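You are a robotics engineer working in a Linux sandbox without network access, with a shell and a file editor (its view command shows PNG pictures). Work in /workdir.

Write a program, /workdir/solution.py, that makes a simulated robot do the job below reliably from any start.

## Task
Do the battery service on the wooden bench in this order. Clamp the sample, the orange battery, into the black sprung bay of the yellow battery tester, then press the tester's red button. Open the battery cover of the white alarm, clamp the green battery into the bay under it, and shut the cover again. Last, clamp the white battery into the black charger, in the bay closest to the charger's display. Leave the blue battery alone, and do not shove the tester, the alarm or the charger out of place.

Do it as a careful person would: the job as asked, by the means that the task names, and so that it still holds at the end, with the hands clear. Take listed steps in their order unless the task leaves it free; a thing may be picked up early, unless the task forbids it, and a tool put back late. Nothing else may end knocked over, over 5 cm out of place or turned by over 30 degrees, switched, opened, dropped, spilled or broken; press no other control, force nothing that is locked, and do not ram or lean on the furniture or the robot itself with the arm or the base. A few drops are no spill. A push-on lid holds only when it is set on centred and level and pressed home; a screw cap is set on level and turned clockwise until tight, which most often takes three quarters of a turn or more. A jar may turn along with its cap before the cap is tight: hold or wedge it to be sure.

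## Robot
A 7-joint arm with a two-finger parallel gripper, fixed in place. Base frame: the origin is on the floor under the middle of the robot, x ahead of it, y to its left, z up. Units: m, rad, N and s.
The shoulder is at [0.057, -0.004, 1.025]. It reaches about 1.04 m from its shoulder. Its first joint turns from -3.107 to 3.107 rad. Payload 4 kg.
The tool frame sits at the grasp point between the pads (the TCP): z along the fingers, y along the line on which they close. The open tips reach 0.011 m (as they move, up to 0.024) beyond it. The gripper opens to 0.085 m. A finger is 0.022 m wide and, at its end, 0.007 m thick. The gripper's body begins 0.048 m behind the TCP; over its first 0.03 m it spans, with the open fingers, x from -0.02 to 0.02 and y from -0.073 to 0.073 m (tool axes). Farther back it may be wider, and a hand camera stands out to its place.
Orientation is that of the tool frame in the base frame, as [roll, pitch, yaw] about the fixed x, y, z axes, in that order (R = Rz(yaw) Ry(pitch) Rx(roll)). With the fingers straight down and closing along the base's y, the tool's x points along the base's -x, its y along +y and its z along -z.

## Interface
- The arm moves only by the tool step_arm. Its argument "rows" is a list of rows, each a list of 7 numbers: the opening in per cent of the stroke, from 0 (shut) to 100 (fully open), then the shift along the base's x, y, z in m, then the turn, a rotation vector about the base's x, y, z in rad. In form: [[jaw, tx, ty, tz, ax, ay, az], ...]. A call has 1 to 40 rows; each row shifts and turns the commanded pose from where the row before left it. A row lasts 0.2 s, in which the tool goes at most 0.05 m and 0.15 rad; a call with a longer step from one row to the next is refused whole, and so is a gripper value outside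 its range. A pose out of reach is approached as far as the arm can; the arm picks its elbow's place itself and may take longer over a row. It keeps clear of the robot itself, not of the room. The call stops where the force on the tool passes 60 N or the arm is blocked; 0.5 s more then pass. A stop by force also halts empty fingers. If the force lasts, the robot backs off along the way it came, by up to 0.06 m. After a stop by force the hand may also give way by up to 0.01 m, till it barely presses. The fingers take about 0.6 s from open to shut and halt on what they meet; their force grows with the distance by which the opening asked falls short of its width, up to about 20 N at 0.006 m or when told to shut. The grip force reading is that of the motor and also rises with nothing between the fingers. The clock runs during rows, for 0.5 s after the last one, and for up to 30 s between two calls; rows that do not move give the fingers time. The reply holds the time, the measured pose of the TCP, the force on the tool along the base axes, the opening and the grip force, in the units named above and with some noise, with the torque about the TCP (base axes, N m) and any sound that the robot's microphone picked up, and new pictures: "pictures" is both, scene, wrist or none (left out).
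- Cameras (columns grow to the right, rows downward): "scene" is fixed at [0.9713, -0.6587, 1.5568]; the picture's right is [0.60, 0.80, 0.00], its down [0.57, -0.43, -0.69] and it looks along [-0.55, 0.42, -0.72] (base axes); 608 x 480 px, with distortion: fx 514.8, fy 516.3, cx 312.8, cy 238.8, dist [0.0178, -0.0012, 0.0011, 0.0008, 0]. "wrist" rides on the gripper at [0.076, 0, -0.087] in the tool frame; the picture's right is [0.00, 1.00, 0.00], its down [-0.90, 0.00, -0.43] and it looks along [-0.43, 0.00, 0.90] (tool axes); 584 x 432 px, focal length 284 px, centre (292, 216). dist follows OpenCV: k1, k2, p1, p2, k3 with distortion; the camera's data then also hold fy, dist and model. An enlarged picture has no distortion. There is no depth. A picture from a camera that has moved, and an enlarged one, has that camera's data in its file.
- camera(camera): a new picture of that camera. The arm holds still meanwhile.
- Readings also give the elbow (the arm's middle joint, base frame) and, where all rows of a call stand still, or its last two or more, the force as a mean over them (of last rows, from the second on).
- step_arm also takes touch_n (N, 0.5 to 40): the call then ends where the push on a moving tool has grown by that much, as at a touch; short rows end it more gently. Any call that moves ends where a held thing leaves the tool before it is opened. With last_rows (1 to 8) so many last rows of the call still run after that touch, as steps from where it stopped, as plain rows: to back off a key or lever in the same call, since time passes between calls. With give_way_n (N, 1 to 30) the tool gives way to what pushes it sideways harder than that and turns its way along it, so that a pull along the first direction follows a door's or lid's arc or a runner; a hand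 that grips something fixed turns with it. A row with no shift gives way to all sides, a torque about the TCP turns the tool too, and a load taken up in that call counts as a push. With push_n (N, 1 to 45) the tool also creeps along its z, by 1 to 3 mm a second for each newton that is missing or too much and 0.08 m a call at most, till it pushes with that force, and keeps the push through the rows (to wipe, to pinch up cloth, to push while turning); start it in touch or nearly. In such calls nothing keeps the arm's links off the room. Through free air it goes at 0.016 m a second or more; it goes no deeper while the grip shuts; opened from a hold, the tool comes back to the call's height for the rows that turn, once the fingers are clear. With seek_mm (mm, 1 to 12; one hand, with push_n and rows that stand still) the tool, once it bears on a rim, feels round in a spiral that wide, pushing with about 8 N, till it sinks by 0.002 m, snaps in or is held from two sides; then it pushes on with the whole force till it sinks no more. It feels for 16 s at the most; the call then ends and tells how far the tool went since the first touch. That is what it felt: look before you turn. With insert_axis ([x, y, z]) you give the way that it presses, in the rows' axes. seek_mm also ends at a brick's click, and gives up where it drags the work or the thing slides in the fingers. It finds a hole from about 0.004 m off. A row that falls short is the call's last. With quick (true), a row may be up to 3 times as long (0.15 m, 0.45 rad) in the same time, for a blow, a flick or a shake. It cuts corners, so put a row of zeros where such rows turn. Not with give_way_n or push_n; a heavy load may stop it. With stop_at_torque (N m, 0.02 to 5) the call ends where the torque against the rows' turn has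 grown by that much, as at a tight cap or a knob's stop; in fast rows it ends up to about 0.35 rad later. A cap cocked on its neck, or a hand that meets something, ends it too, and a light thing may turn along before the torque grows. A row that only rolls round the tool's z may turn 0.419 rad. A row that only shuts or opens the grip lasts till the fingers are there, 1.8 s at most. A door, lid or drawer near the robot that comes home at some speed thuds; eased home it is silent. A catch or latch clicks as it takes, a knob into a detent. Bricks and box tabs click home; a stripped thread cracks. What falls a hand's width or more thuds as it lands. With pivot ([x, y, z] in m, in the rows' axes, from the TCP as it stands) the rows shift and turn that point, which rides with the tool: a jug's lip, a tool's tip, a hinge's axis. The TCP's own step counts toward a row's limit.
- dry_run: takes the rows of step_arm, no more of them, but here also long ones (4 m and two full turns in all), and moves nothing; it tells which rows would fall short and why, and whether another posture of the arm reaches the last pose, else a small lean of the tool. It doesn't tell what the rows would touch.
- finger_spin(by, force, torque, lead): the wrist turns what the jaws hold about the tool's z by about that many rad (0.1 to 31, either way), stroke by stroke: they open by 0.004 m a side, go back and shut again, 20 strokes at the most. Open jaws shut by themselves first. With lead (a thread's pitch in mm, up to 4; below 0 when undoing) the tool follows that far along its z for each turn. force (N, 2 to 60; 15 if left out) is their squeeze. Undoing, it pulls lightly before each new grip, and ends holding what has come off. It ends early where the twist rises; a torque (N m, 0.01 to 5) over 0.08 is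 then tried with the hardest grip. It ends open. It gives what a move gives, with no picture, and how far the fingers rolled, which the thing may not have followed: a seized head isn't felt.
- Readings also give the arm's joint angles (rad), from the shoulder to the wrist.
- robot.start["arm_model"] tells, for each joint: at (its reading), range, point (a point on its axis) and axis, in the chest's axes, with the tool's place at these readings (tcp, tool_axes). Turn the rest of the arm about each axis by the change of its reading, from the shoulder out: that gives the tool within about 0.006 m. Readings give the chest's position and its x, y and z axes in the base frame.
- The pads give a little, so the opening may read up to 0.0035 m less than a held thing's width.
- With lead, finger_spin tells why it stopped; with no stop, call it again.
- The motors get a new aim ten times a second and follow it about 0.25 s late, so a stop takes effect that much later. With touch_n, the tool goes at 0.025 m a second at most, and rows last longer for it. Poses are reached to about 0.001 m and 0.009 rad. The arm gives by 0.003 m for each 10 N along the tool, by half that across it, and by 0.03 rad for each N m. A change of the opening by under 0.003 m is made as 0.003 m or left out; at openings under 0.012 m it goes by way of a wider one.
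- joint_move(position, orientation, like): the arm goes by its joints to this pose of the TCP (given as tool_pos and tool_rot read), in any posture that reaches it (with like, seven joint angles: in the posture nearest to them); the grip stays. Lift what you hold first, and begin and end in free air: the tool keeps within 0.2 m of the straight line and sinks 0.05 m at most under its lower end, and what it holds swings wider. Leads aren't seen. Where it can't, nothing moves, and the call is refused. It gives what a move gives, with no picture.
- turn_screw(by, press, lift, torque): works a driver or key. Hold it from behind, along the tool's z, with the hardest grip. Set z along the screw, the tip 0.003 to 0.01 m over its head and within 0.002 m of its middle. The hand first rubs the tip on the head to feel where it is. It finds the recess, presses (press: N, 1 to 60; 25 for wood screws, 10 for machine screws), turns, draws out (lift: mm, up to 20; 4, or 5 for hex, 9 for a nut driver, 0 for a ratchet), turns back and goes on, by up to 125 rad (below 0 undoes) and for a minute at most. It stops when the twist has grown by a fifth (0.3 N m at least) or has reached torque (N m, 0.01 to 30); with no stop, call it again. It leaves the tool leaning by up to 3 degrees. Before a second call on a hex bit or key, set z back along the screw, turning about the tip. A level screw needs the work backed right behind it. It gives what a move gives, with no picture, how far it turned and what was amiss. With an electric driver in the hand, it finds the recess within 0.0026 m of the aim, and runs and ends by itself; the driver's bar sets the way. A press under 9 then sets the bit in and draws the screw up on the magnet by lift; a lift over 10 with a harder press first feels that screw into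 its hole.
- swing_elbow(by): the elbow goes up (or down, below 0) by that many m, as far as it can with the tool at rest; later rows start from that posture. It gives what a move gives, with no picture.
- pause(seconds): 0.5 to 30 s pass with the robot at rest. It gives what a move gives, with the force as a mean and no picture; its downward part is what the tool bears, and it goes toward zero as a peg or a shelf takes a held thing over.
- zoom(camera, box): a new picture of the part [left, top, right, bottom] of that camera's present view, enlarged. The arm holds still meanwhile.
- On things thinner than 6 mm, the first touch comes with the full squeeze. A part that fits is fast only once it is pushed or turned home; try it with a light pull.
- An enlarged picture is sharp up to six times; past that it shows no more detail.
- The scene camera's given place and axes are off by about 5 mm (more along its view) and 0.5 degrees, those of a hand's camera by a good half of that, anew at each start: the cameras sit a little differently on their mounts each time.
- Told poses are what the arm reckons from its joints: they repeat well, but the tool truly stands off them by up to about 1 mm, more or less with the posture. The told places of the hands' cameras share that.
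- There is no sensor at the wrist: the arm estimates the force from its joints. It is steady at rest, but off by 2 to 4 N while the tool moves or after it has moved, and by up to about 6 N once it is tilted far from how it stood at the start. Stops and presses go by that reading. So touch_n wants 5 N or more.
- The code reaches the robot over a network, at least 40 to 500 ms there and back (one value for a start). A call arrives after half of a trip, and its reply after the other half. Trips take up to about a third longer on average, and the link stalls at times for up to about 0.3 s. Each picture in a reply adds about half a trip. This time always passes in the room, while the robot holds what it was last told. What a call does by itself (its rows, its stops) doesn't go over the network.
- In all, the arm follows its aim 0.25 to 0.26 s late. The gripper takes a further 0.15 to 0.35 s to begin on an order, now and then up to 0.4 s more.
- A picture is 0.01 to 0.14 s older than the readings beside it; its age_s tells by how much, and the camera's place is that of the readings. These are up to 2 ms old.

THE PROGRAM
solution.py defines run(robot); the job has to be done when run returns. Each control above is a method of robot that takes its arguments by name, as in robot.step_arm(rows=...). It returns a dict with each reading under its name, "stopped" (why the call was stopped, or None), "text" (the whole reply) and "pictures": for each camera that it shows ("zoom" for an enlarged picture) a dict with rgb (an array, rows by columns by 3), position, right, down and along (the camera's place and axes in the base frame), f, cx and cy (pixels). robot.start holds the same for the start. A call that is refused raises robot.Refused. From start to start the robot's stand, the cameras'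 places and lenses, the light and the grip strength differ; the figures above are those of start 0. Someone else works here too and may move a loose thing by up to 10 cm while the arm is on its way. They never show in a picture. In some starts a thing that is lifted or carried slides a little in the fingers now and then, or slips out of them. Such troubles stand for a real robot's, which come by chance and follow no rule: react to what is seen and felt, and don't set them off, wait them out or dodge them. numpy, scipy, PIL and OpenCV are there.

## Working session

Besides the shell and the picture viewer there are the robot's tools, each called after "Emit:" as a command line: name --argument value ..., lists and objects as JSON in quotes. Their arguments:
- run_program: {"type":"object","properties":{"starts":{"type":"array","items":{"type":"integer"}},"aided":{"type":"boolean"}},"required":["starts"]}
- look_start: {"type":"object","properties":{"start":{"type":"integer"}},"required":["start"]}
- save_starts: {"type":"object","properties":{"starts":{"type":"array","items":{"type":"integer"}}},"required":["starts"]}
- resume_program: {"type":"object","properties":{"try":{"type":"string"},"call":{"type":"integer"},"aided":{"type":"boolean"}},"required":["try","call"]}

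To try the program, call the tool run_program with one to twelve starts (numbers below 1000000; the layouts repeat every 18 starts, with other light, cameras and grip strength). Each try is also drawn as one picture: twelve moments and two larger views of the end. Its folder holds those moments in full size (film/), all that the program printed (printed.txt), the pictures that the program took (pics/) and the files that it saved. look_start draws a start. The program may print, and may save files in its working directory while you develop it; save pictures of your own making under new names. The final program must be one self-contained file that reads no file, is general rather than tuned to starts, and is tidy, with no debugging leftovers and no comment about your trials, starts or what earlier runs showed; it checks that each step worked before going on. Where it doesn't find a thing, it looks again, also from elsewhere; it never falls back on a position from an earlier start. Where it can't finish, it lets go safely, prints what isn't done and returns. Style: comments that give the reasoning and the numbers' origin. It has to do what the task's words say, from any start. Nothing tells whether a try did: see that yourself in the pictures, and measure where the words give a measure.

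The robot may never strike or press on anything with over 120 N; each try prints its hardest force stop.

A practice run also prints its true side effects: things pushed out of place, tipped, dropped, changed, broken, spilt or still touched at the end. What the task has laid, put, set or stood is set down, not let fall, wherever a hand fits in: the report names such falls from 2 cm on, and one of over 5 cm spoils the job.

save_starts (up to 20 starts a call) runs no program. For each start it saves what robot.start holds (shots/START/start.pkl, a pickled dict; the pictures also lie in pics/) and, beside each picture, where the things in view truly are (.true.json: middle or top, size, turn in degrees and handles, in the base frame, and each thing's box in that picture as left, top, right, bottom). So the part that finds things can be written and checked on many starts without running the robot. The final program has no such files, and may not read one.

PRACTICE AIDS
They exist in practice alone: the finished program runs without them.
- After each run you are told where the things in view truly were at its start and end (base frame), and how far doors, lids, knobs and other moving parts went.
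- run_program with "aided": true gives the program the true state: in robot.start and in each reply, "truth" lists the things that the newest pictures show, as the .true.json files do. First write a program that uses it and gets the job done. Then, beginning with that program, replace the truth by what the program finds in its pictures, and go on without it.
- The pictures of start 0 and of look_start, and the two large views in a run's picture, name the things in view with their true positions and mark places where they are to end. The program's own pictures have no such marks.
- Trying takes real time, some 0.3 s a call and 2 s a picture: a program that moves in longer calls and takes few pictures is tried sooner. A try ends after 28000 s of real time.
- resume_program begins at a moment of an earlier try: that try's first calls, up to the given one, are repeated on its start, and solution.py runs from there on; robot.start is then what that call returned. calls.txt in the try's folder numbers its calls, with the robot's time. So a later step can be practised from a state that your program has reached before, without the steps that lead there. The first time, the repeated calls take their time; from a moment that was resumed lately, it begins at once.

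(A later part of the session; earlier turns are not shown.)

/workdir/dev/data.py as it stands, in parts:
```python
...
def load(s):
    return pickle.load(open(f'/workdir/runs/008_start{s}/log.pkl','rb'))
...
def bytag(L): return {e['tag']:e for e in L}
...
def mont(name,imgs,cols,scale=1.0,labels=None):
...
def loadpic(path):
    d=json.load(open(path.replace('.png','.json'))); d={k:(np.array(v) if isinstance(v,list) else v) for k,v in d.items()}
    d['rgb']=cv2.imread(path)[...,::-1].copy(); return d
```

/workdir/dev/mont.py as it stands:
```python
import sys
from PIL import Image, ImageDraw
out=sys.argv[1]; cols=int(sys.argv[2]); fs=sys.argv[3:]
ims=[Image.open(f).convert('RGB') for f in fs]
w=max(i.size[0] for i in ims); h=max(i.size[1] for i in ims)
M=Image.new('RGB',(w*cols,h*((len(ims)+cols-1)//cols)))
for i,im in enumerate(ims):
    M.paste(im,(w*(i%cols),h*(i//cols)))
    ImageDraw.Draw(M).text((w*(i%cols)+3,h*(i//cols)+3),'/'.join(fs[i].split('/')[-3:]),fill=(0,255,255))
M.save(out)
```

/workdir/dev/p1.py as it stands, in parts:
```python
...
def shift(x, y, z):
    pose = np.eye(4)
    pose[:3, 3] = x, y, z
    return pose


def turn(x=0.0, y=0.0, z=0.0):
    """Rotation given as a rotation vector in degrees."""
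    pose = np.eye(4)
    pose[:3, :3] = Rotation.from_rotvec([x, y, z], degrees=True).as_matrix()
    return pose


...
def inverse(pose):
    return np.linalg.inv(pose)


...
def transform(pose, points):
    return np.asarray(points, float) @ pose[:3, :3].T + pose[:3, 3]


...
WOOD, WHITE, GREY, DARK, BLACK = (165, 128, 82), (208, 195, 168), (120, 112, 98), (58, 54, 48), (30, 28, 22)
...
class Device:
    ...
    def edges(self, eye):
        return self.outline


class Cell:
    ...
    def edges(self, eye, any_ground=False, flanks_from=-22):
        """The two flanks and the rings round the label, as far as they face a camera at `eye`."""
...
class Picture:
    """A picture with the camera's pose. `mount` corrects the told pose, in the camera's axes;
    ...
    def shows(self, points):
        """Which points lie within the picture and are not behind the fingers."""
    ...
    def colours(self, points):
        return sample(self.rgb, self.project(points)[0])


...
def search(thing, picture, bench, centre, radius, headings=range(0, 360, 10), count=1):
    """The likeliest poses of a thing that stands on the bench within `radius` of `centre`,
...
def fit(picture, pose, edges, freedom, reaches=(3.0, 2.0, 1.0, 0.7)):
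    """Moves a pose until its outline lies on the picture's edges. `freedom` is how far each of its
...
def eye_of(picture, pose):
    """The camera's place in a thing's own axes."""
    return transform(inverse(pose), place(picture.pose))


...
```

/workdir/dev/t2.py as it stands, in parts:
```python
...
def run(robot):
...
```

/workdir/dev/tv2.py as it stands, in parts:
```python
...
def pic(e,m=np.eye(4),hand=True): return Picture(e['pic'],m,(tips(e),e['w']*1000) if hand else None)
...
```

```bash
cd /workdir; awk '/^14 /,0' runs/010_start0/log.txt | grep -v "^[0-9]* camera" | cut -c1-170 | tail -75 | head -60; python - <<'E'
import glob,subprocess
fs=sorted(glob.glob('runs/010_start0/pics/*.png'))
w=[f for f in fs if 'wrist' in f][3:]
subprocess.run(['python','dev/mont.py','/tmp/a.png','4']+w[2:10])
E
```

```text
      search charger [(0.59, 747.0, -447.0, 870.0, -140), (0.54, 915.0, -609.0, 870.0, 60), (0.54, 464.0, -681.0, 870.0, 140)]
32 zoom zoom<measure<scan<survey
      search charger [(0.47, 749.0, -447.0, 870.0, -140)]
33 zoom zoom<measure<scan<survey
      search charger [(0.33, 888.0, -590.0, 870.0, -120)]
34 zoom zoom<measure<scan<survey
      search charger [(0.54, 461.0, -681.0, 870.0, 140)]
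      fit [ 460.2 -681.3  869.5] 135.0 0.28
      fit [ 462.3 -683.4  869.5] 135.2 0.28
35 travel<lookouts<survey t77 [ 246.3 -333.5 1144.8] F [1.7 0.4 0.1] w85.3 q [ 0.3  1.7  1.2 -0.1] 
      search charger [(0.56, 252.0, -157.0, 870.0, 30), (0.49, 228.0, -496.0, 870.0, -130), (0.48, 130.0, -361.0, 870.0, 140)]
37 zoom zoom<measure<scan<survey
      search charger [(0.53, 247.0, -157.0, 870.0, 30)]
      fit [ 245.6 -154.8  869.5] 29.8 0.04
      fit [ 250.1 -153.   869.5] 45.1 0.31
38 travel<lookouts<survey t80 [ 292.4 -411.2 1145.4] F [ 0.8  0.7 -0.1] w85.3 q [ 0.3  1.9  0.6 -0.1] 
      search charger [(0.59, 746.0, -445.0, 870.0, -140), (0.57, 730.0, -259.0, 870.0, -40), (0.56, 661.0, -201.0, 870.0, -40)]
40 zoom zoom<measure<scan<survey
      search charger [(0.48, 746.0, -447.0, 870.0, -140)]
41 zoom zoom<measure<scan<survey
      search charger [(0.1, 729.0, -279.0, 870.0, -110)]
42 zoom zoom<measure<scan<survey
      search charger [(0.06, 663.0, -227.0, 870.0, -10)]
43 travel<lookouts<survey t87 [ 527.2   -4.5 1145.5] F [ 1.7 -1.8 -1.4] w85.3 q [-0.2  1.9  0.6  0.1] 
      search charger [(0.57, 664.0, 261.0, 870.0, 50), (0.56, 717.0, 315.0, 870.0, 50), (0.55, 779.0, 376.0, 870.0, 50)]
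45 zoom zoom<measure<scan<survey
      search charger [(0.57, 666.0, 263.0, 870.0, 50)]
      fit [665.7 266.7 869.5] 44.5 0.29
      fit [665.6 266.7 869.5] 44.6 0.29
46 zoom zoom<measure<scan<survey
      search charger [(0.57, 705.0, 305.0, 870.0, 40)]
      fit [704.6 305.4 869.5] 44.9 0.28
      fit [716.  315.9 869.5] 46.7 0.19
47 zoom zoom<measure<scan<survey
      search charger [(0.57, 762.0, 361.0, 870.0, 50)]
      fit [760.6 361.6 869.5] 45.0 0.28
      fit [776.8 377.9 869.5] 45.0 0.28
48 travel<lookouts<survey t92 [ 385.6  185.4 1145.5] F [ 0.5 -0.3  0.6] w85.3 q [-0.4  1.7  1.2  0.2] 
      search charger [(0.63, 459.0, -203.0, 870.0, 100), (0.63, 526.0, -238.0, 870.0, -150), (0.62, 847.0, 83.0, 870.0, -60)]
50 zoom zoom<measure<scan<survey
      search charger [(0.07, 474.0, -181.0, 870.0, 130)]
51 zoom zoom<measure<scan<survey
      search charger [(0.05, 520.0, -220.0, 870.0, -70)]
52 zoom zoom<measure<scan<survey
      search charger [(0.16, 854.0, 62.0, 870.0, 130)]
53 travel<lookouts<survey t95 [ 464.6  230.4 1144.6] F [ 0.4 -1.2 -2.4] w85.3 q [-0.4  1.9  0.6  0.2] 
      search charger [(0.58, 679.0, -132.0, 870.0, -160), (0.58, 976.0, -74.0, 870.0, -170), (0.57, 1077.0, 396.0, 870.0, -60)]
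55 zoom zoom<measure<scan<survey
      search charger [(0.15, 696.0, -122.0, 870.0, -70)]
56 zoom zoom<measure<scan<survey
      search charger [(0.13, 989.0, -56.0, 870.0, -130)]
57 zoom zoom<measure<scan<survey
      search charger [(0.08, 1067.0, 378.0, 870.0, -130)]
58 travel<lookouts<survey t100 [ 246.9  325.1 1145.3] F [ 0.2 -0.5 -1.5] w85.3 q [-0.6  1.7  1.2  0.3] 
      search charger [(0.66, 701.0, 236.0, 870.0, -130), (0.6, 512.0, 25.0, 870.0, 130), (0.59, 585.0, 36.0, 870.0, -120)]
60 zoom zoom<measure<scan<survey
      search charger [(0.64, 708.0, 241.0, 870.0, -120)]
      fit [705.5 243.  869.5] -134.8 0.37
      fit [699.8 237.2 869.5] -134.5 0.28
61 zoom zoom<measure<scan<survey
```

View /tmp/a.png

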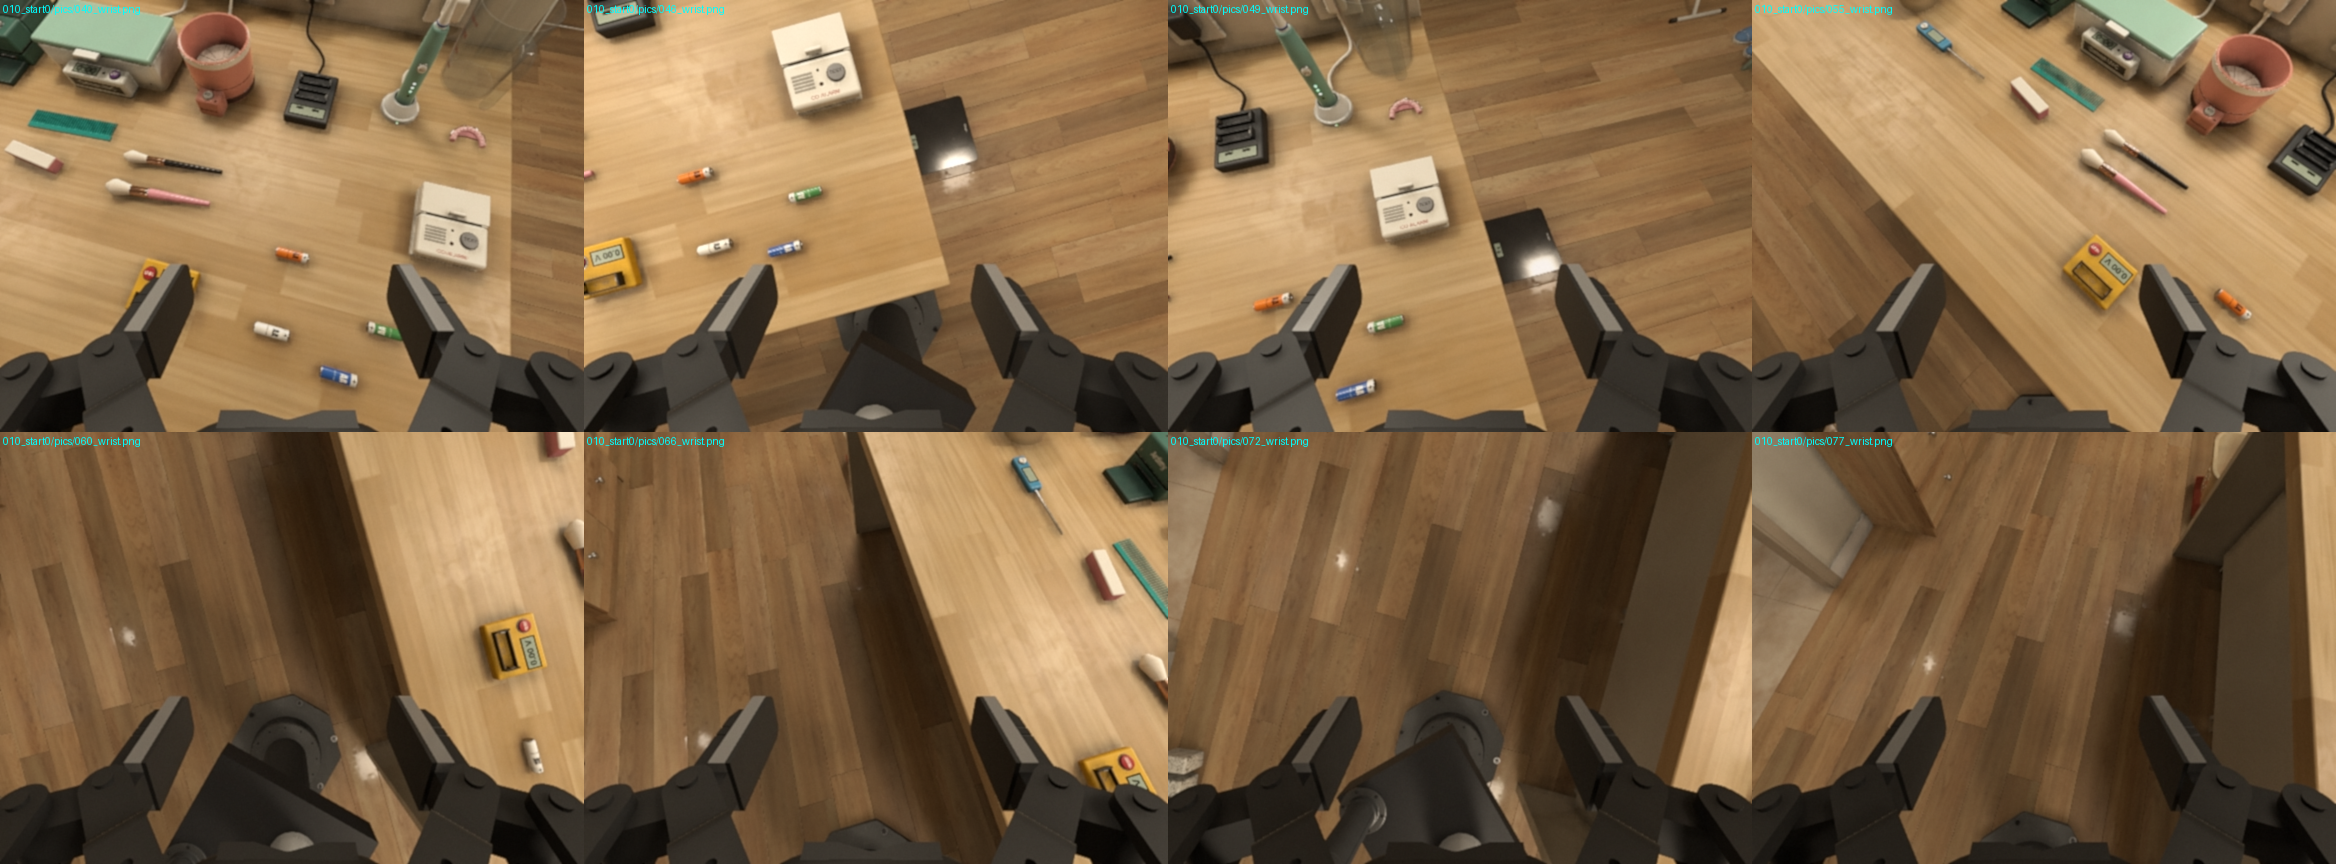

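```bash
cd /workdir/dev; cat > ds.py <<'E'
from tv3 import *
import p1,re
OFF={0:(0,0),1:(-106,35.5),2:(-71,0)}
STAND={s:0 for s in (0,3,6)}; 
def stand(s):
    import json
    d=pickle.load(open(f'/workdir/shots/{s%18}/start.pkl','rb'))
    return s
NOM={'tester':(553,-72,866,45),'alarm':(457,-520.7,862,-135),'charger':(749.3,-445.7,870,-135),'orange':(519,-273,857.2,-135),'green':(364,-329,857.2,45),'white':(442,-195,857.2,-135)}
def nominal(k,off): n=NOM[k]; return shift(n[0]+off[0],n[1]+off[1],n[2])@turn(z=n[3])
CAM=shift(76,0,-111.5); CAM[:3,:3]=np.array([[0,1,0],[-0.903,0,-0.43],[-0.43,0,0.903]]).T
def runpic(f,opening=85,hand=True):
    P=Picture(loadpic(f)); 
    if hand: P.hand=(P.told@inverse(CAM),opening)
    return P
RUNS={'009_start1':OFF[1],'009_start13':OFF[1],'010_start0':OFF[0]}
def allpics():
    for r,off in RUNS.items():
        for f in sorted(glob.glob(f'../runs/{r}/pics/*.png')):
            if 'scene' in f or re.search('/00[01]_',f): continue
            yield f,runpic(f),off
    for s in STARTS:
        T=bytag(load(s)); off=T['over']['dev']['tester']['c'][:2]*1000-NOM['tester'][:2]
        for t,e in T.items():
            if t.startswith('over') or t in('tester0','tester2','alarm0','charger0','charger1','orange_near','green_near','white_near'): yield f'{s}:{t}',pic(e,hand=t.startswith('over')),off
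E
cat > tv5.py <<'E'
from ds import *
acc={k:[] for k in TH}
for f,P,off in allpics():
    if P.f<400: continue
    for k,th in TH.items():
        t=nominal(k,off); b=th.marks[0]
        x,y=np.meshgrid(np.arange(-b.width/2-7,b.width/2+7,0.5)+b.x,np.arange(-b.depth/2-7,b.depth/2+7,0.5)+b.y); pts=np.stack([x,y,0*x+b.z],-1)
        if P.shows(transform(t,pts[::8,::8])).mean()<0.97: continue
        t,q=fit(P,t,th.edges(eye_of(P,t)),(3,3,0,0,0,4),(5,3,2,1))
        if q<0.7: continue
        c=P.colours(transform(t,pts)); w=np.median(P.rgb.reshape(-1,3)[(lambda v:(v[:,0]>v[:,1]*1.1)&(v[:,1]>v[:,2]*1.25)&(v[:,1]<v[:,2]*2.2))(P.rgb.reshape(-1,3))],0)
        acc[k].append(c/w*WOOD)
out=[]
for k,th in TH.items():
    m=np.median(acc[k],0); b=th.marks[0]; x,y=np.meshgrid(np.arange(-b.width/2-7,b.width/2+7,0.5)+b.x,np.arange(-b.depth/2-7,b.depth/2+7,0.5)+b.y); lab=np.full(x.shape,-1); img=np.full(m.shape,WOOD,float)
    for i,mk in enumerate(th.marks):
        u,v=(x-mk.x)/mk.width,(y-mk.y)/mk.depth; z=(np.hypot(u,v) if mk.round else np.maximum(abs(u),abs(v)))<0.5; lab[z]=i; img[z]=mk.colour
    print(k,len(acc[k]),[np.median(m[lab==i],0).round().astype(int).tolist() for i in range(-1,len(th.marks))])
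    out.append(np.clip(np.vstack([m[::-1],img[::-1]]),0,255))
mont('/tmp/a.png',out,6,1.2)
E
python tv5.py
```

```text
tester 32 [[149, 115, 72], [186, 134, 34], [57, 41, 21], [121, 86, 22], [32, 27, 21], [146, 147, 116], [94, 56, 38], [161, 49, 45]]
alarm 9 [[139, 106, 70], [216, 198, 167], [65, 58, 47], [131, 121, 106], [33, 47, 20], [66, 21, 15], [146, 133, 108]]
charger 14 [[149, 117, 77], [62, 57, 47], [154, 152, 116], [88, 80, 66], [41, 36, 28]]
orange 20 [[145, 108, 69], [194, 96, 27], [187, 166, 139], [128, 68, 30]]
green 20 [[139, 107, 68], [76, 118, 61], [175, 156, 133], [168, 161, 129]]
white 23 [[140, 108, 70], [212, 200, 178], [188, 175, 154], [126, 118, 106]]
```

View /tmp/a.png

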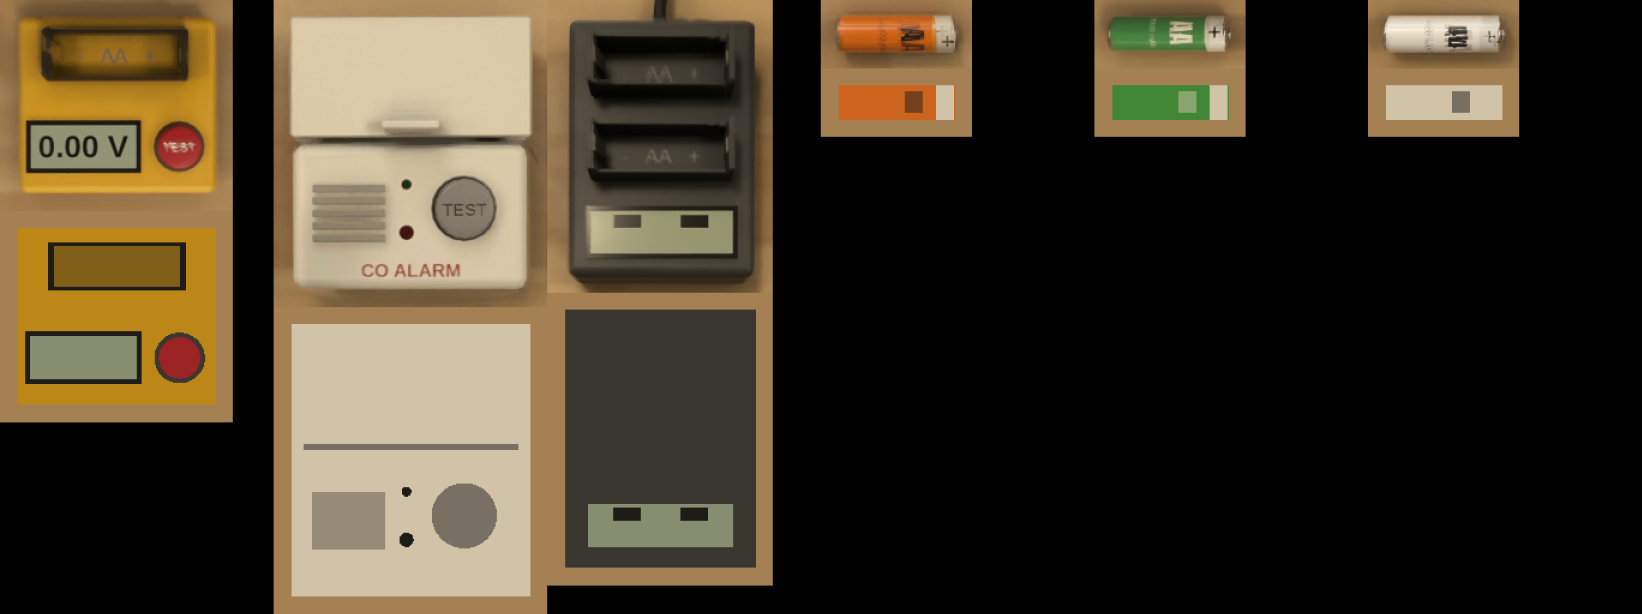

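```bash
cd /workdir; ls; ls dev; cat dev/build.sh; cat dev/p1.py
```

```text
__pycache__
dev
pics
runs
shots
solution.py
start0
avg.py
avg2.py
ba.pkl
ba.py
build.sh
cal.pkl
data.py
dbg.py
ds.py
lib0.py
mont.py
ortho0.py
p1.py
p2.py
t1.py
t2.py
tv1.py
tv2.py
tv3.py
tv4.py
tv5.py
#!/bin/bash
# usage: build.sh extra files...
cd /workdir/dev; cat p1.py p2.py $(ls p3.py 2>/dev/null) "$@" > ../solution.py; python -m py_compile ../solution.py && wc -l ../solution.py
"""Battery service: orange cell into the tester, green into the alarm, white into the charger.

Everything is found with the hand camera. A coarse template search tells roughly where a thing
is; an edge fit in an enlarged picture then gives its pose to a few tenths of a millimetre.

Lengths are in mm and angles in degrees; only the calls to the robot use m and rad.
A pose is a 4 x 4 matrix that maps a thing's own axes into the robot's base frame.
"""
from collections import namedtuple

import cv2
import numpy as np
from scipy.optimize import least_squares
from scipy.spatial.transform import Rotation


class Trouble(Exception):
    """A step cannot be finished; the text says why."""


# ------------------------------------------------------------------------------ geometry

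def shift(x, y, z):
    pose = np.eye(4)
    pose[:3, 3] = x, y, z
    return pose


def turn(x=0.0, y=0.0, z=0.0):
    """Rotation given as a rotation vector in degrees."""
    pose = np.eye(4)
    pose[:3, :3] = Rotation.from_rotvec([x, y, z], degrees=True).as_matrix()
    return pose


def offset(six):
    """Small change of a pose: three shifts and three turns."""
    return shift(*six[:3]) @ turn(*six[3:])


def inverse(pose):
    return np.linalg.inv(pose)


def place(pose):
    return pose[:3, 3].copy()


def transform(pose, points):
    return np.asarray(points, float) @ pose[:3, :3].T + pose[:3, 3]


def heading(pose):
    """Direction of the pose's x axis on the bench."""
    return np.degrees(np.arctan2(pose[1, 0], pose[0, 0]))


def wrap(angle):
    return (angle + 180.0) % 360.0 - 180.0


DOWN = turn(x=180)  # makes a tool frame, z down, from a frame with z up


# ------------------------------------------------------------------------------ the things

# Colours as the cameras show them in middling light. Only contrasts are ever compared,
# so brightness and colour cast matter little.
WOOD, WHITE, GREY, DARK, BLACK = (165, 128, 82), (208, 195, 168), (120, 112, 98), (58, 54, 48), (30, 28, 22)
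YELLOW, RED, LCD = (188, 135, 22), (155, 35, 35), (135, 142, 112)
ORANGE, GREEN = (205, 100, 30), (65, 135, 55)

# A flat patch of colour on a thing: centre, size and shape. `around` is the colour beside it
# where its outline is crisp enough to measure with, else None.
Mark = namedtuple("Mark", "x y z width depth colour around round", defaults=(None, False))

# Sample points on outlines, each with its outward normal, its tangent and the colour step
# (inside minus outside) that is expected there; a step of zero stands for "any contrast".
Edges = namedtuple("Edges", "points normals tangents steps")


def join_edges(parts):
    return Edges(*(np.concatenate(field) for field in zip(*parts)))


def line_edges(start, end, normal, step, count):
    along = np.subtract(end, start, dtype=float)
    points = start + np.linspace(0, 1, count)[:, None] * along
    return Edges(points, *(np.tile(np.asarray(v, float), (count, 1))
                           for v in (normal, along / np.linalg.norm(along), step)))


def mark_edges(mark):
    """A mark's outline, sampled about every 2 mm and leaving out the corners."""
    centre, step = np.array(mark[:3], float), np.subtract(mark.colour, mark.around)
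    if mark.round:
        angle = np.linspace(0, 2 * np.pi, max(12, int(1.5 * mark.width)), endpoint=False)
        out = np.c_[np.cos(angle), np.sin(angle), 0 * angle]
        return Edges(centre + out * mark.width / 2, out, np.cross([0, 0, 1], out), np.tile(step, (len(out), 1)))
    half, sides = np.array([mark.width / 2, mark.depth / 2, 0]), []
    for normal in np.array([[1, 0, 0], [0, 1, 0], [-1, 0, 0], [0, -1, 0]]):
        middle, span = centre + normal * half, 0.8 * half * np.cross([0, 0, 1], normal)
        sides.append(line_edges(middle - span, middle + span, normal, step, max(2, int(np.linalg.norm(span)))))
    return join_edges(sides)


class Device:
    """Tester, alarm or charger. Its origin is the middle of the floor of the bay to be filled,
    x points to the bay's plus contact and z up; the controls lie towards -y."""

    def __init__(self, name, height, marks, lines=(), rim=7.0):
        self.name, self.marks = name, marks
        self.height = height  # of the origin over the bench
        self.rim = rim        # how much bench round it belongs to its template
        self.outline = join_edges([mark_edges(m) for m in marks if m.around] + list(lines))
        self.middle = np.array(marks[0][:3], float)
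        self.size = np.hypot(marks[0].width, marks[0].depth)

    def edges(self, eye):
        return self.outline


class Cell:
    """An AA cell. Its origin is its middle, x points to its plus end."""

    RADIUS, LENGTH = 7.2, 50.2
    LABEL_START, BAND_START, LABEL_END = -23.3, 15.4, 22.9  # the pale band is at the plus end
    height, rim, middle, size = RADIUS, 7.0, np.zeros(3), 60.0

    def __init__(self, name, colour):
        self.name, self.colour = name, colour
        ink = BLACK if colour != GREEN else WHITE
        self.marks = [Mark(0, 0, 0, 49, 14.4, colour), Mark(20, 0, 0, 8, 14.4, WHITE),
                      Mark(7, 0, 0, 8, 9, tuple(np.add(colour, ink) / 2))]

    def edges(self, eye, any_ground=False, flanks_from=-22):
        """The two flanks and the rings round the label, as far as they face a camera at `eye`."""
        axis = np.array([1.0, 0, 0])
        front = np.array([0, eye[1], eye[2]]) / np.hypot(eye[1], eye[2])
        side = np.cross(axis, front)
        parts = []
        for out in (side, -side):
            for start, end, colour in ((flanks_from, 14, self.colour), (17, 22, WHITE)):
                step = np.zeros(3) if any_ground else np.subtract(colour, WOOD)
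                parts.append(line_edges(start * axis + self.RADIUS * out, end * axis + self.RADIUS * out,
                                        out, step, (end - start) // 2 + 1))
        angle = np.radians(np.linspace(-50, 50, 11))[:, None]
        ring = np.cos(angle) * front + np.sin(angle) * side
        rings = [(self.LABEL_START, -1, np.zeros(3) if any_ground else np.subtract(self.colour, WOOD)),
                 (self.LABEL_END, 1, np.subtract(WHITE, GREY))]
        if self.colour != WHITE:
            rings.append((self.BAND_START, 1, np.subtract(self.colour, WHITE)))
        for x, sign, step in rings:
            parts.append(Edges(x * axis + self.RADIUS * ring, np.tile(sign * axis, (11, 1)),
                               np.cross(axis, ring), np.tile(step, (11, 1))))
        return join_edges(parts)


# The sizes below were measured in rectified close-ups. The first mark is the body.
TESTER_BUTTON = Mark(26.1, -38.2, 4.0, 17.3, 17.3, RED, None, True)
TESTER = Device("tester", 16.0, [
    Mark(0, -20.8, 0, 83, 74, YELLOW),
    Mark(0, 0, 8, 58, 20, BLACK), Mark(0, 0, 8, 53, 17, (130, 95, 25)),    # bay, floor in shade
    Mark(-14.0, -38.2, 0.5, 48.1, 22.0, BLACK, YELLOW),                    # display frame
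    Mark(-14.0, -38.2, 0.5, 44.1, 18.1, LCD, BLACK),
    Mark(26.1, -38.2, 0.0, 21.1, 21.1, DARK, YELLOW, True),                # ring round the button
    TESTER_BUTTON,
], [line_edges((x, -8, 11), (x, 8, 11), (np.sign(x), 0, 0), np.subtract(BLACK, YELLOW), 8)
    for x in (-29.2, 29.2)])                                               # end walls of the bay
ALARM = Device("alarm", 12.0, [
    Mark(0, -28, 20, 100, 114, WHITE),
    Mark(0, -22.5, 20, 90, 2.5, GREY),                                     # gap before the cover
    Mark(22.2, -51.1, 20.3, 27.2, 27.2, GREY, WHITE, True),                # its own test button
    Mark(-1.9, -41.1, 20.4, 4.1, 4.1, BLACK, WHITE, True),                 # lamps
    Mark(-1.9, -61.2, 20.4, 5.9, 5.9, BLACK, WHITE, True),
    Mark(-26.0, -53.3, 20.5, 30.6, 24.2, (150, 140, 120), WHITE),          # the vent bars as one block
])
CHARGER = Device("charger", 20.0, [
    Mark(0, 4.2, 0, 80, 108, DARK),
    Mark(0, -32.05, 0.5, 60.2, 18.1, LCD, BLACK),                          # display
    Mark(-14.15, -27.4, 0.5, 11.7, 5.4, BLACK, LCD),                       # its two bars
    Mark(14.15, -27.4, 0.5, 11.7, 5.4, BLACK, LCD),
], rim=-5.0)  # seen at a slant, its dark sides would blur the outline
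ORANGE_CELL, GREEN_CELL = Cell("orange battery", ORANGE), Cell("green battery", GREEN)
WHITE_CELL = Cell("white battery", WHITE)


# ------------------------------------------------------------------------------ pictures

class Picture:
    """A picture with the camera's pose. `mount` corrects the told pose, in the camera's axes;
    `hand` is the fingertips' pose and their opening, if they stand in the picture."""

    def __init__(self, data, mount=np.eye(4), hand=None):
        self.hand = hand
        self.rgb = np.asarray(data["rgb"], np.float32)
        self.told = shift(*np.multiply(data["position"], 1000))
        axes = np.array([data["right"], data["down"], data["along"]], float).T
        self.told[:3, :3] = Rotation.from_matrix(axes).as_matrix()
        self.pose = self.told @ mount
        self.f, self.centre = data["f"], np.array([data["cx"], data["cy"]]) - 0.5
        smooth = cv2.GaussianBlur(self.rgb, (0, 0), 0.8)
        self.slopes = [cv2.Sobel(smooth, -1, dx, 1 - dx) / 8 for dx in (1, 0)]

    def project(self, points):
        """Pixels of points in the base frame, and how many pixels a millimetre is there."""
        local = transform(inverse(self.pose), points)
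        scale = self.f / np.maximum(local[..., 2], 1.0)
        return self.centre + local[..., :2] * scale[..., None], scale

    def shows(self, points):
        """Which points lie within the picture and are not behind the fingers."""
        pixels = self.project(points)[0]
        shown = ((pixels >= 3) & (pixels <= np.array(self.rgb.shape[1::-1]) - 4)).all(-1)
        if self.hand is not None:
            # Where the line of sight crosses the plane of the fingers' near sides, each covers a
            # wedge that starts at its tip and widens with the linkage; the palm begins 65 mm back.
            tips, opening = self.hand
            eye = transform(inverse(tips), place(self.pose))
            sight = transform(inverse(tips), points) - eye
            crossing = eye + sight * ((eye[0] - 13) / np.maximum(-sight[..., :1], 1e-6))
            back, aside = -crossing[..., 2], abs(crossing[..., 1])
            before = back < 13 * (opening / 85) ** 2 - 1  # the tips draw back as they open
            between = (aside < opening / 2 * np.maximum(0.66, 1 - back / 120) - 3) & (back < 65)
            shown &= before | between | (aside > opening / 2 + 11 + 0.8 * back)
        return shown

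    def colours(self, points):
        return sample(self.rgb, self.project(points)[0])


def sample(image, pixels):
    """The image at a two-dimensional array of pixel positions."""
    pixels = pixels.astype(np.float32)
    return cv2.remap(image, pixels[..., 0], pixels[..., 1], cv2.INTER_LINEAR, borderMode=cv2.BORDER_REPLICATE)


def tones(rgb):
    """Log brightness and two log colour ratios; light and colour cast only add constants to them.
    Brightness counts half, because shadows change it."""
    red, green, blue = np.moveaxis(np.log(np.asarray(rgb, np.float32) + 25), -1, 0)
    return np.stack([0.5 * green, red - green, blue - green], -1)


def template(thing, pixel):
    """The thing from above with a rim of bench, `pixel` mm to a pixel, centred on its middle."""
    body = thing.marks[0]
    half = np.ceil((np.array([body.width, body.depth]) / 2 + thing.rim) / pixel).astype(int)
    x, y = np.meshgrid(*((np.arange(4 * (2 * n + 1)) - 4 * n - 1.5) * pixel / 4 for n in half))
    image = np.full(x.shape + (3,), WOOD, np.float32)
    for mark in thing.marks:
        u, v = (x + body.x - mark.x) / mark.width, (y + body.y - mark.y) / mark.depth
        image[(np.hypot(u, v) if mark.round else np.maximum(abs(u), abs(v))) < 0.5] = mark.colour
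    return tones(cv2.resize(image, tuple(2 * half + 1), interpolation=cv2.INTER_AREA))


def search(thing, picture, bench, centre, radius, headings=range(0, 360, 10), count=1):
    """The likeliest poses of a thing that stands on the bench within `radius` of `centre`,
    as (likeness, pose). Likeness is 1 for the template's own pattern at its own contrast."""
    pixel = thing.size / (70 if radius < 100 else 35)
    pattern = template(thing, pixel)
    pattern -= pattern.mean((0, 1))
    rows, columns = pattern.shape[:2]
    half = int((radius + thing.size / 2) / pixel) + 8
    level = bench + thing.height + thing.middle[2]
    x, y = np.meshgrid(*[np.arange(-2 * half, 2 * half + 1) * pixel / 2] * 2)
    plane = np.stack([x + centre[0], y + centre[1], level + 0 * x], -1)
    (pixels, scale), seen = picture.project(plane), picture.shows(plane)
    if not seen.any():
        return []
    blur = max(0.3, 0.3 * pixel * np.median(scale[seen]))
    ground = tones(sample(cv2.GaussianBlur(picture.rgb, (0, 0), blur), pixels))
    ground = np.where(seen[..., None], ground - np.median(ground[seen], 0), 0)[::2, ::2].astype(np.float32)

    best, best_heading = np.full(ground.shape[:2], -1, np.float32), np.zeros(ground.shape[:2])
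    size = ground.shape[1::-1]
    for angle in headings:
        spin = cv2.getRotationMatrix2D((half, half), angle, 1)
        turned = cv2.warpAffine(ground, spin, size)
        common = cv2.matchTemplate(turned, pattern, cv2.TM_CCORR) / (rows * columns)
        common = np.pad(common, ((rows // 2,) * 2, (columns // 2,) * 2))
        spread = (cv2.blur(turned ** 2, (columns, rows)) - cv2.blur(turned, (columns, rows)) ** 2).sum(-1)
        likeness = 2 * common / (spread + (pattern ** 2).sum(-1).mean())
        likeness = cv2.warpAffine(likeness, spin, size, flags=cv2.INTER_LINEAR | cv2.WARP_INVERSE_MAP)
        best_heading[likeness > best] = angle
        best = np.maximum(best, likeness)

    x, y, found = x[::2, ::2], y[::2, ::2], []
    best[np.hypot(x, y) > radius] = -1
    for _ in range(count):
        peak = np.unravel_index(np.argmax(best), best.shape)
        pose = shift(centre[0] + x[peak], centre[1] + y[peak], level) @ turn(z=best_heading[peak])
        found.append((float(best[peak]), pose @ shift(*-thing.middle)))
        best[np.hypot(x - x[peak], y - y[peak]) < thing.size / 2] = -1
    return found


def nearest_edges(picture, pose, edges, reach):
    """Looks up to `reach` mm to either side of each outline point for the edge expected there.
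    Gives the pixels found, the edges' normals in the picture and whether each was found."""
    def pixels_at(points):
        return picture.project(transform(pose, points))

    pixels, scale = pixels_at(edges.points)
    along = pixels_at(edges.points + 0.1 * edges.tangents)[0] - pixels
    out = pixels_at(edges.points + 0.1 * edges.normals)[0] - pixels
    normals = np.c_[-along[:, 1], along[:, 0]] / np.linalg.norm(along, axis=1, keepdims=True)
    normals *= np.sign((normals * out).sum(1))[:, None]
    stations = np.linspace(-1, 1, 41)
    span = np.maximum(reach * scale, 2.0)[:, None] * normals
    probes = pixels[:, None] + stations[:, None] * span[:, None]
    slope = sum(sample(picture.slopes[i], probes) * normals[:, None, i, None] for i in (0, 1))
    size = np.linalg.norm(edges.steps, axis=1)[:, None]
    strength = np.where(size > 0, -(slope * edges.steps[:, None]).sum(-1) / np.maximum(size, 1),
                        np.linalg.norm(slope, axis=-1))
    # Of the local peaks take the strongest, with a liking for near ones.
    left, middle, right = strength[:, :-2], strength[:, 1:-1], strength[:, 2:]
    peaks = np.where((middle >= left) & (middle > right), middle, 0)
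    index = np.arange(len(pixels)), np.argmax(peaks * np.exp(-stations[1:-1] ** 2), 1)
    between = 0.5 * (left - right)[index] / np.minimum((left - 2 * middle + right)[index], -1e-6)
    station = stations[1:-1][index[1]] + np.clip(between, -0.5, 0.5) * (stations[1] - stations[0])
    found = peaks[index] > 4.0  # levels per pixel: wood grain and noise stay below this
    return pixels + station[:, None] * span, normals, found


def fit(picture, pose, edges, freedom, reaches=(3.0, 2.0, 1.0, 0.7)):
    """Moves a pose until its outline lies on the picture's edges. `freedom` is how far each of its
    three shifts and three turns may be off (0: fixed). Gives the pose and the share of the
    outline that was then found in place."""
    usable = picture.shows(transform(pose, edges.points))
    if usable.sum() < max(10, 0.4 * len(usable)):
        return pose, 0.0
    edges = Edges(*(field[usable] for field in edges))
    freedom = np.asarray(freedom, float)
    free = freedom > 0
    amounts = np.zeros(free.sum())

    def moved(amounts):
        six = np.zeros(6)
        six[free] = amounts * freedom[free]
        return pose @ offset(six)

    def misses(amounts):
        pixels, scale = picture.project(transform(moved(amounts), edges.points))
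        return ((pixels - targets) * normals).sum(1) / scale

    for reach in reaches:
        targets, normals, found = nearest_edges(picture, moved(amounts), edges, reach)
        if free.any():
            amounts = least_squares(lambda a: np.r_[misses(a) * found, 0.3 * a], amounts,
                                    loss="cauchy", f_scale=reach / 4, max_nfev=12).x
    tolerance = max(0.45, 0.9 / picture.project(place(pose))[1])
    return moved(amounts), float(np.mean(found & (abs(misses(amounts)) < tolerance)))


def eye_of(picture, pose):
    """The camera's place in a thing's own axes."""
    return transform(inverse(pose), place(picture.pose))


def mount_from(sightings):
    """The hand camera's mounting error and the true place of a point, from sightings
    (picture, point as measured in it) of that one point from several sides."""
    local = [transform(inverse(picture.pose), point) for picture, point in sightings]

    def misses(guess):
        mount, errors = offset(guess[:6]), [guess[:3] / 3.0, guess[3:6] / 0.3]  # the stated mounting error
        for (picture, _), seen in zip(sightings, local):
            # Across the line of sight a sighting is good to 0.3 mm; its depth, judged by size,
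            # to 1 mm at a distance of 200 mm.
            point = transform(inverse(picture.told @ mount), guess[6:])
            errors += [(point[:2] * seen[2] / point[2] - seen[:2]) / 0.3, [(point[2] - seen[2]) / (seen[2] / 200) ** 2]]
        return np.concatenate(errors)

    best = least_squares(misses, np.r_[np.zeros(6), sightings[-1][1]], loss="soft_l1").x
    return offset(best[:6]), best[6:]
```

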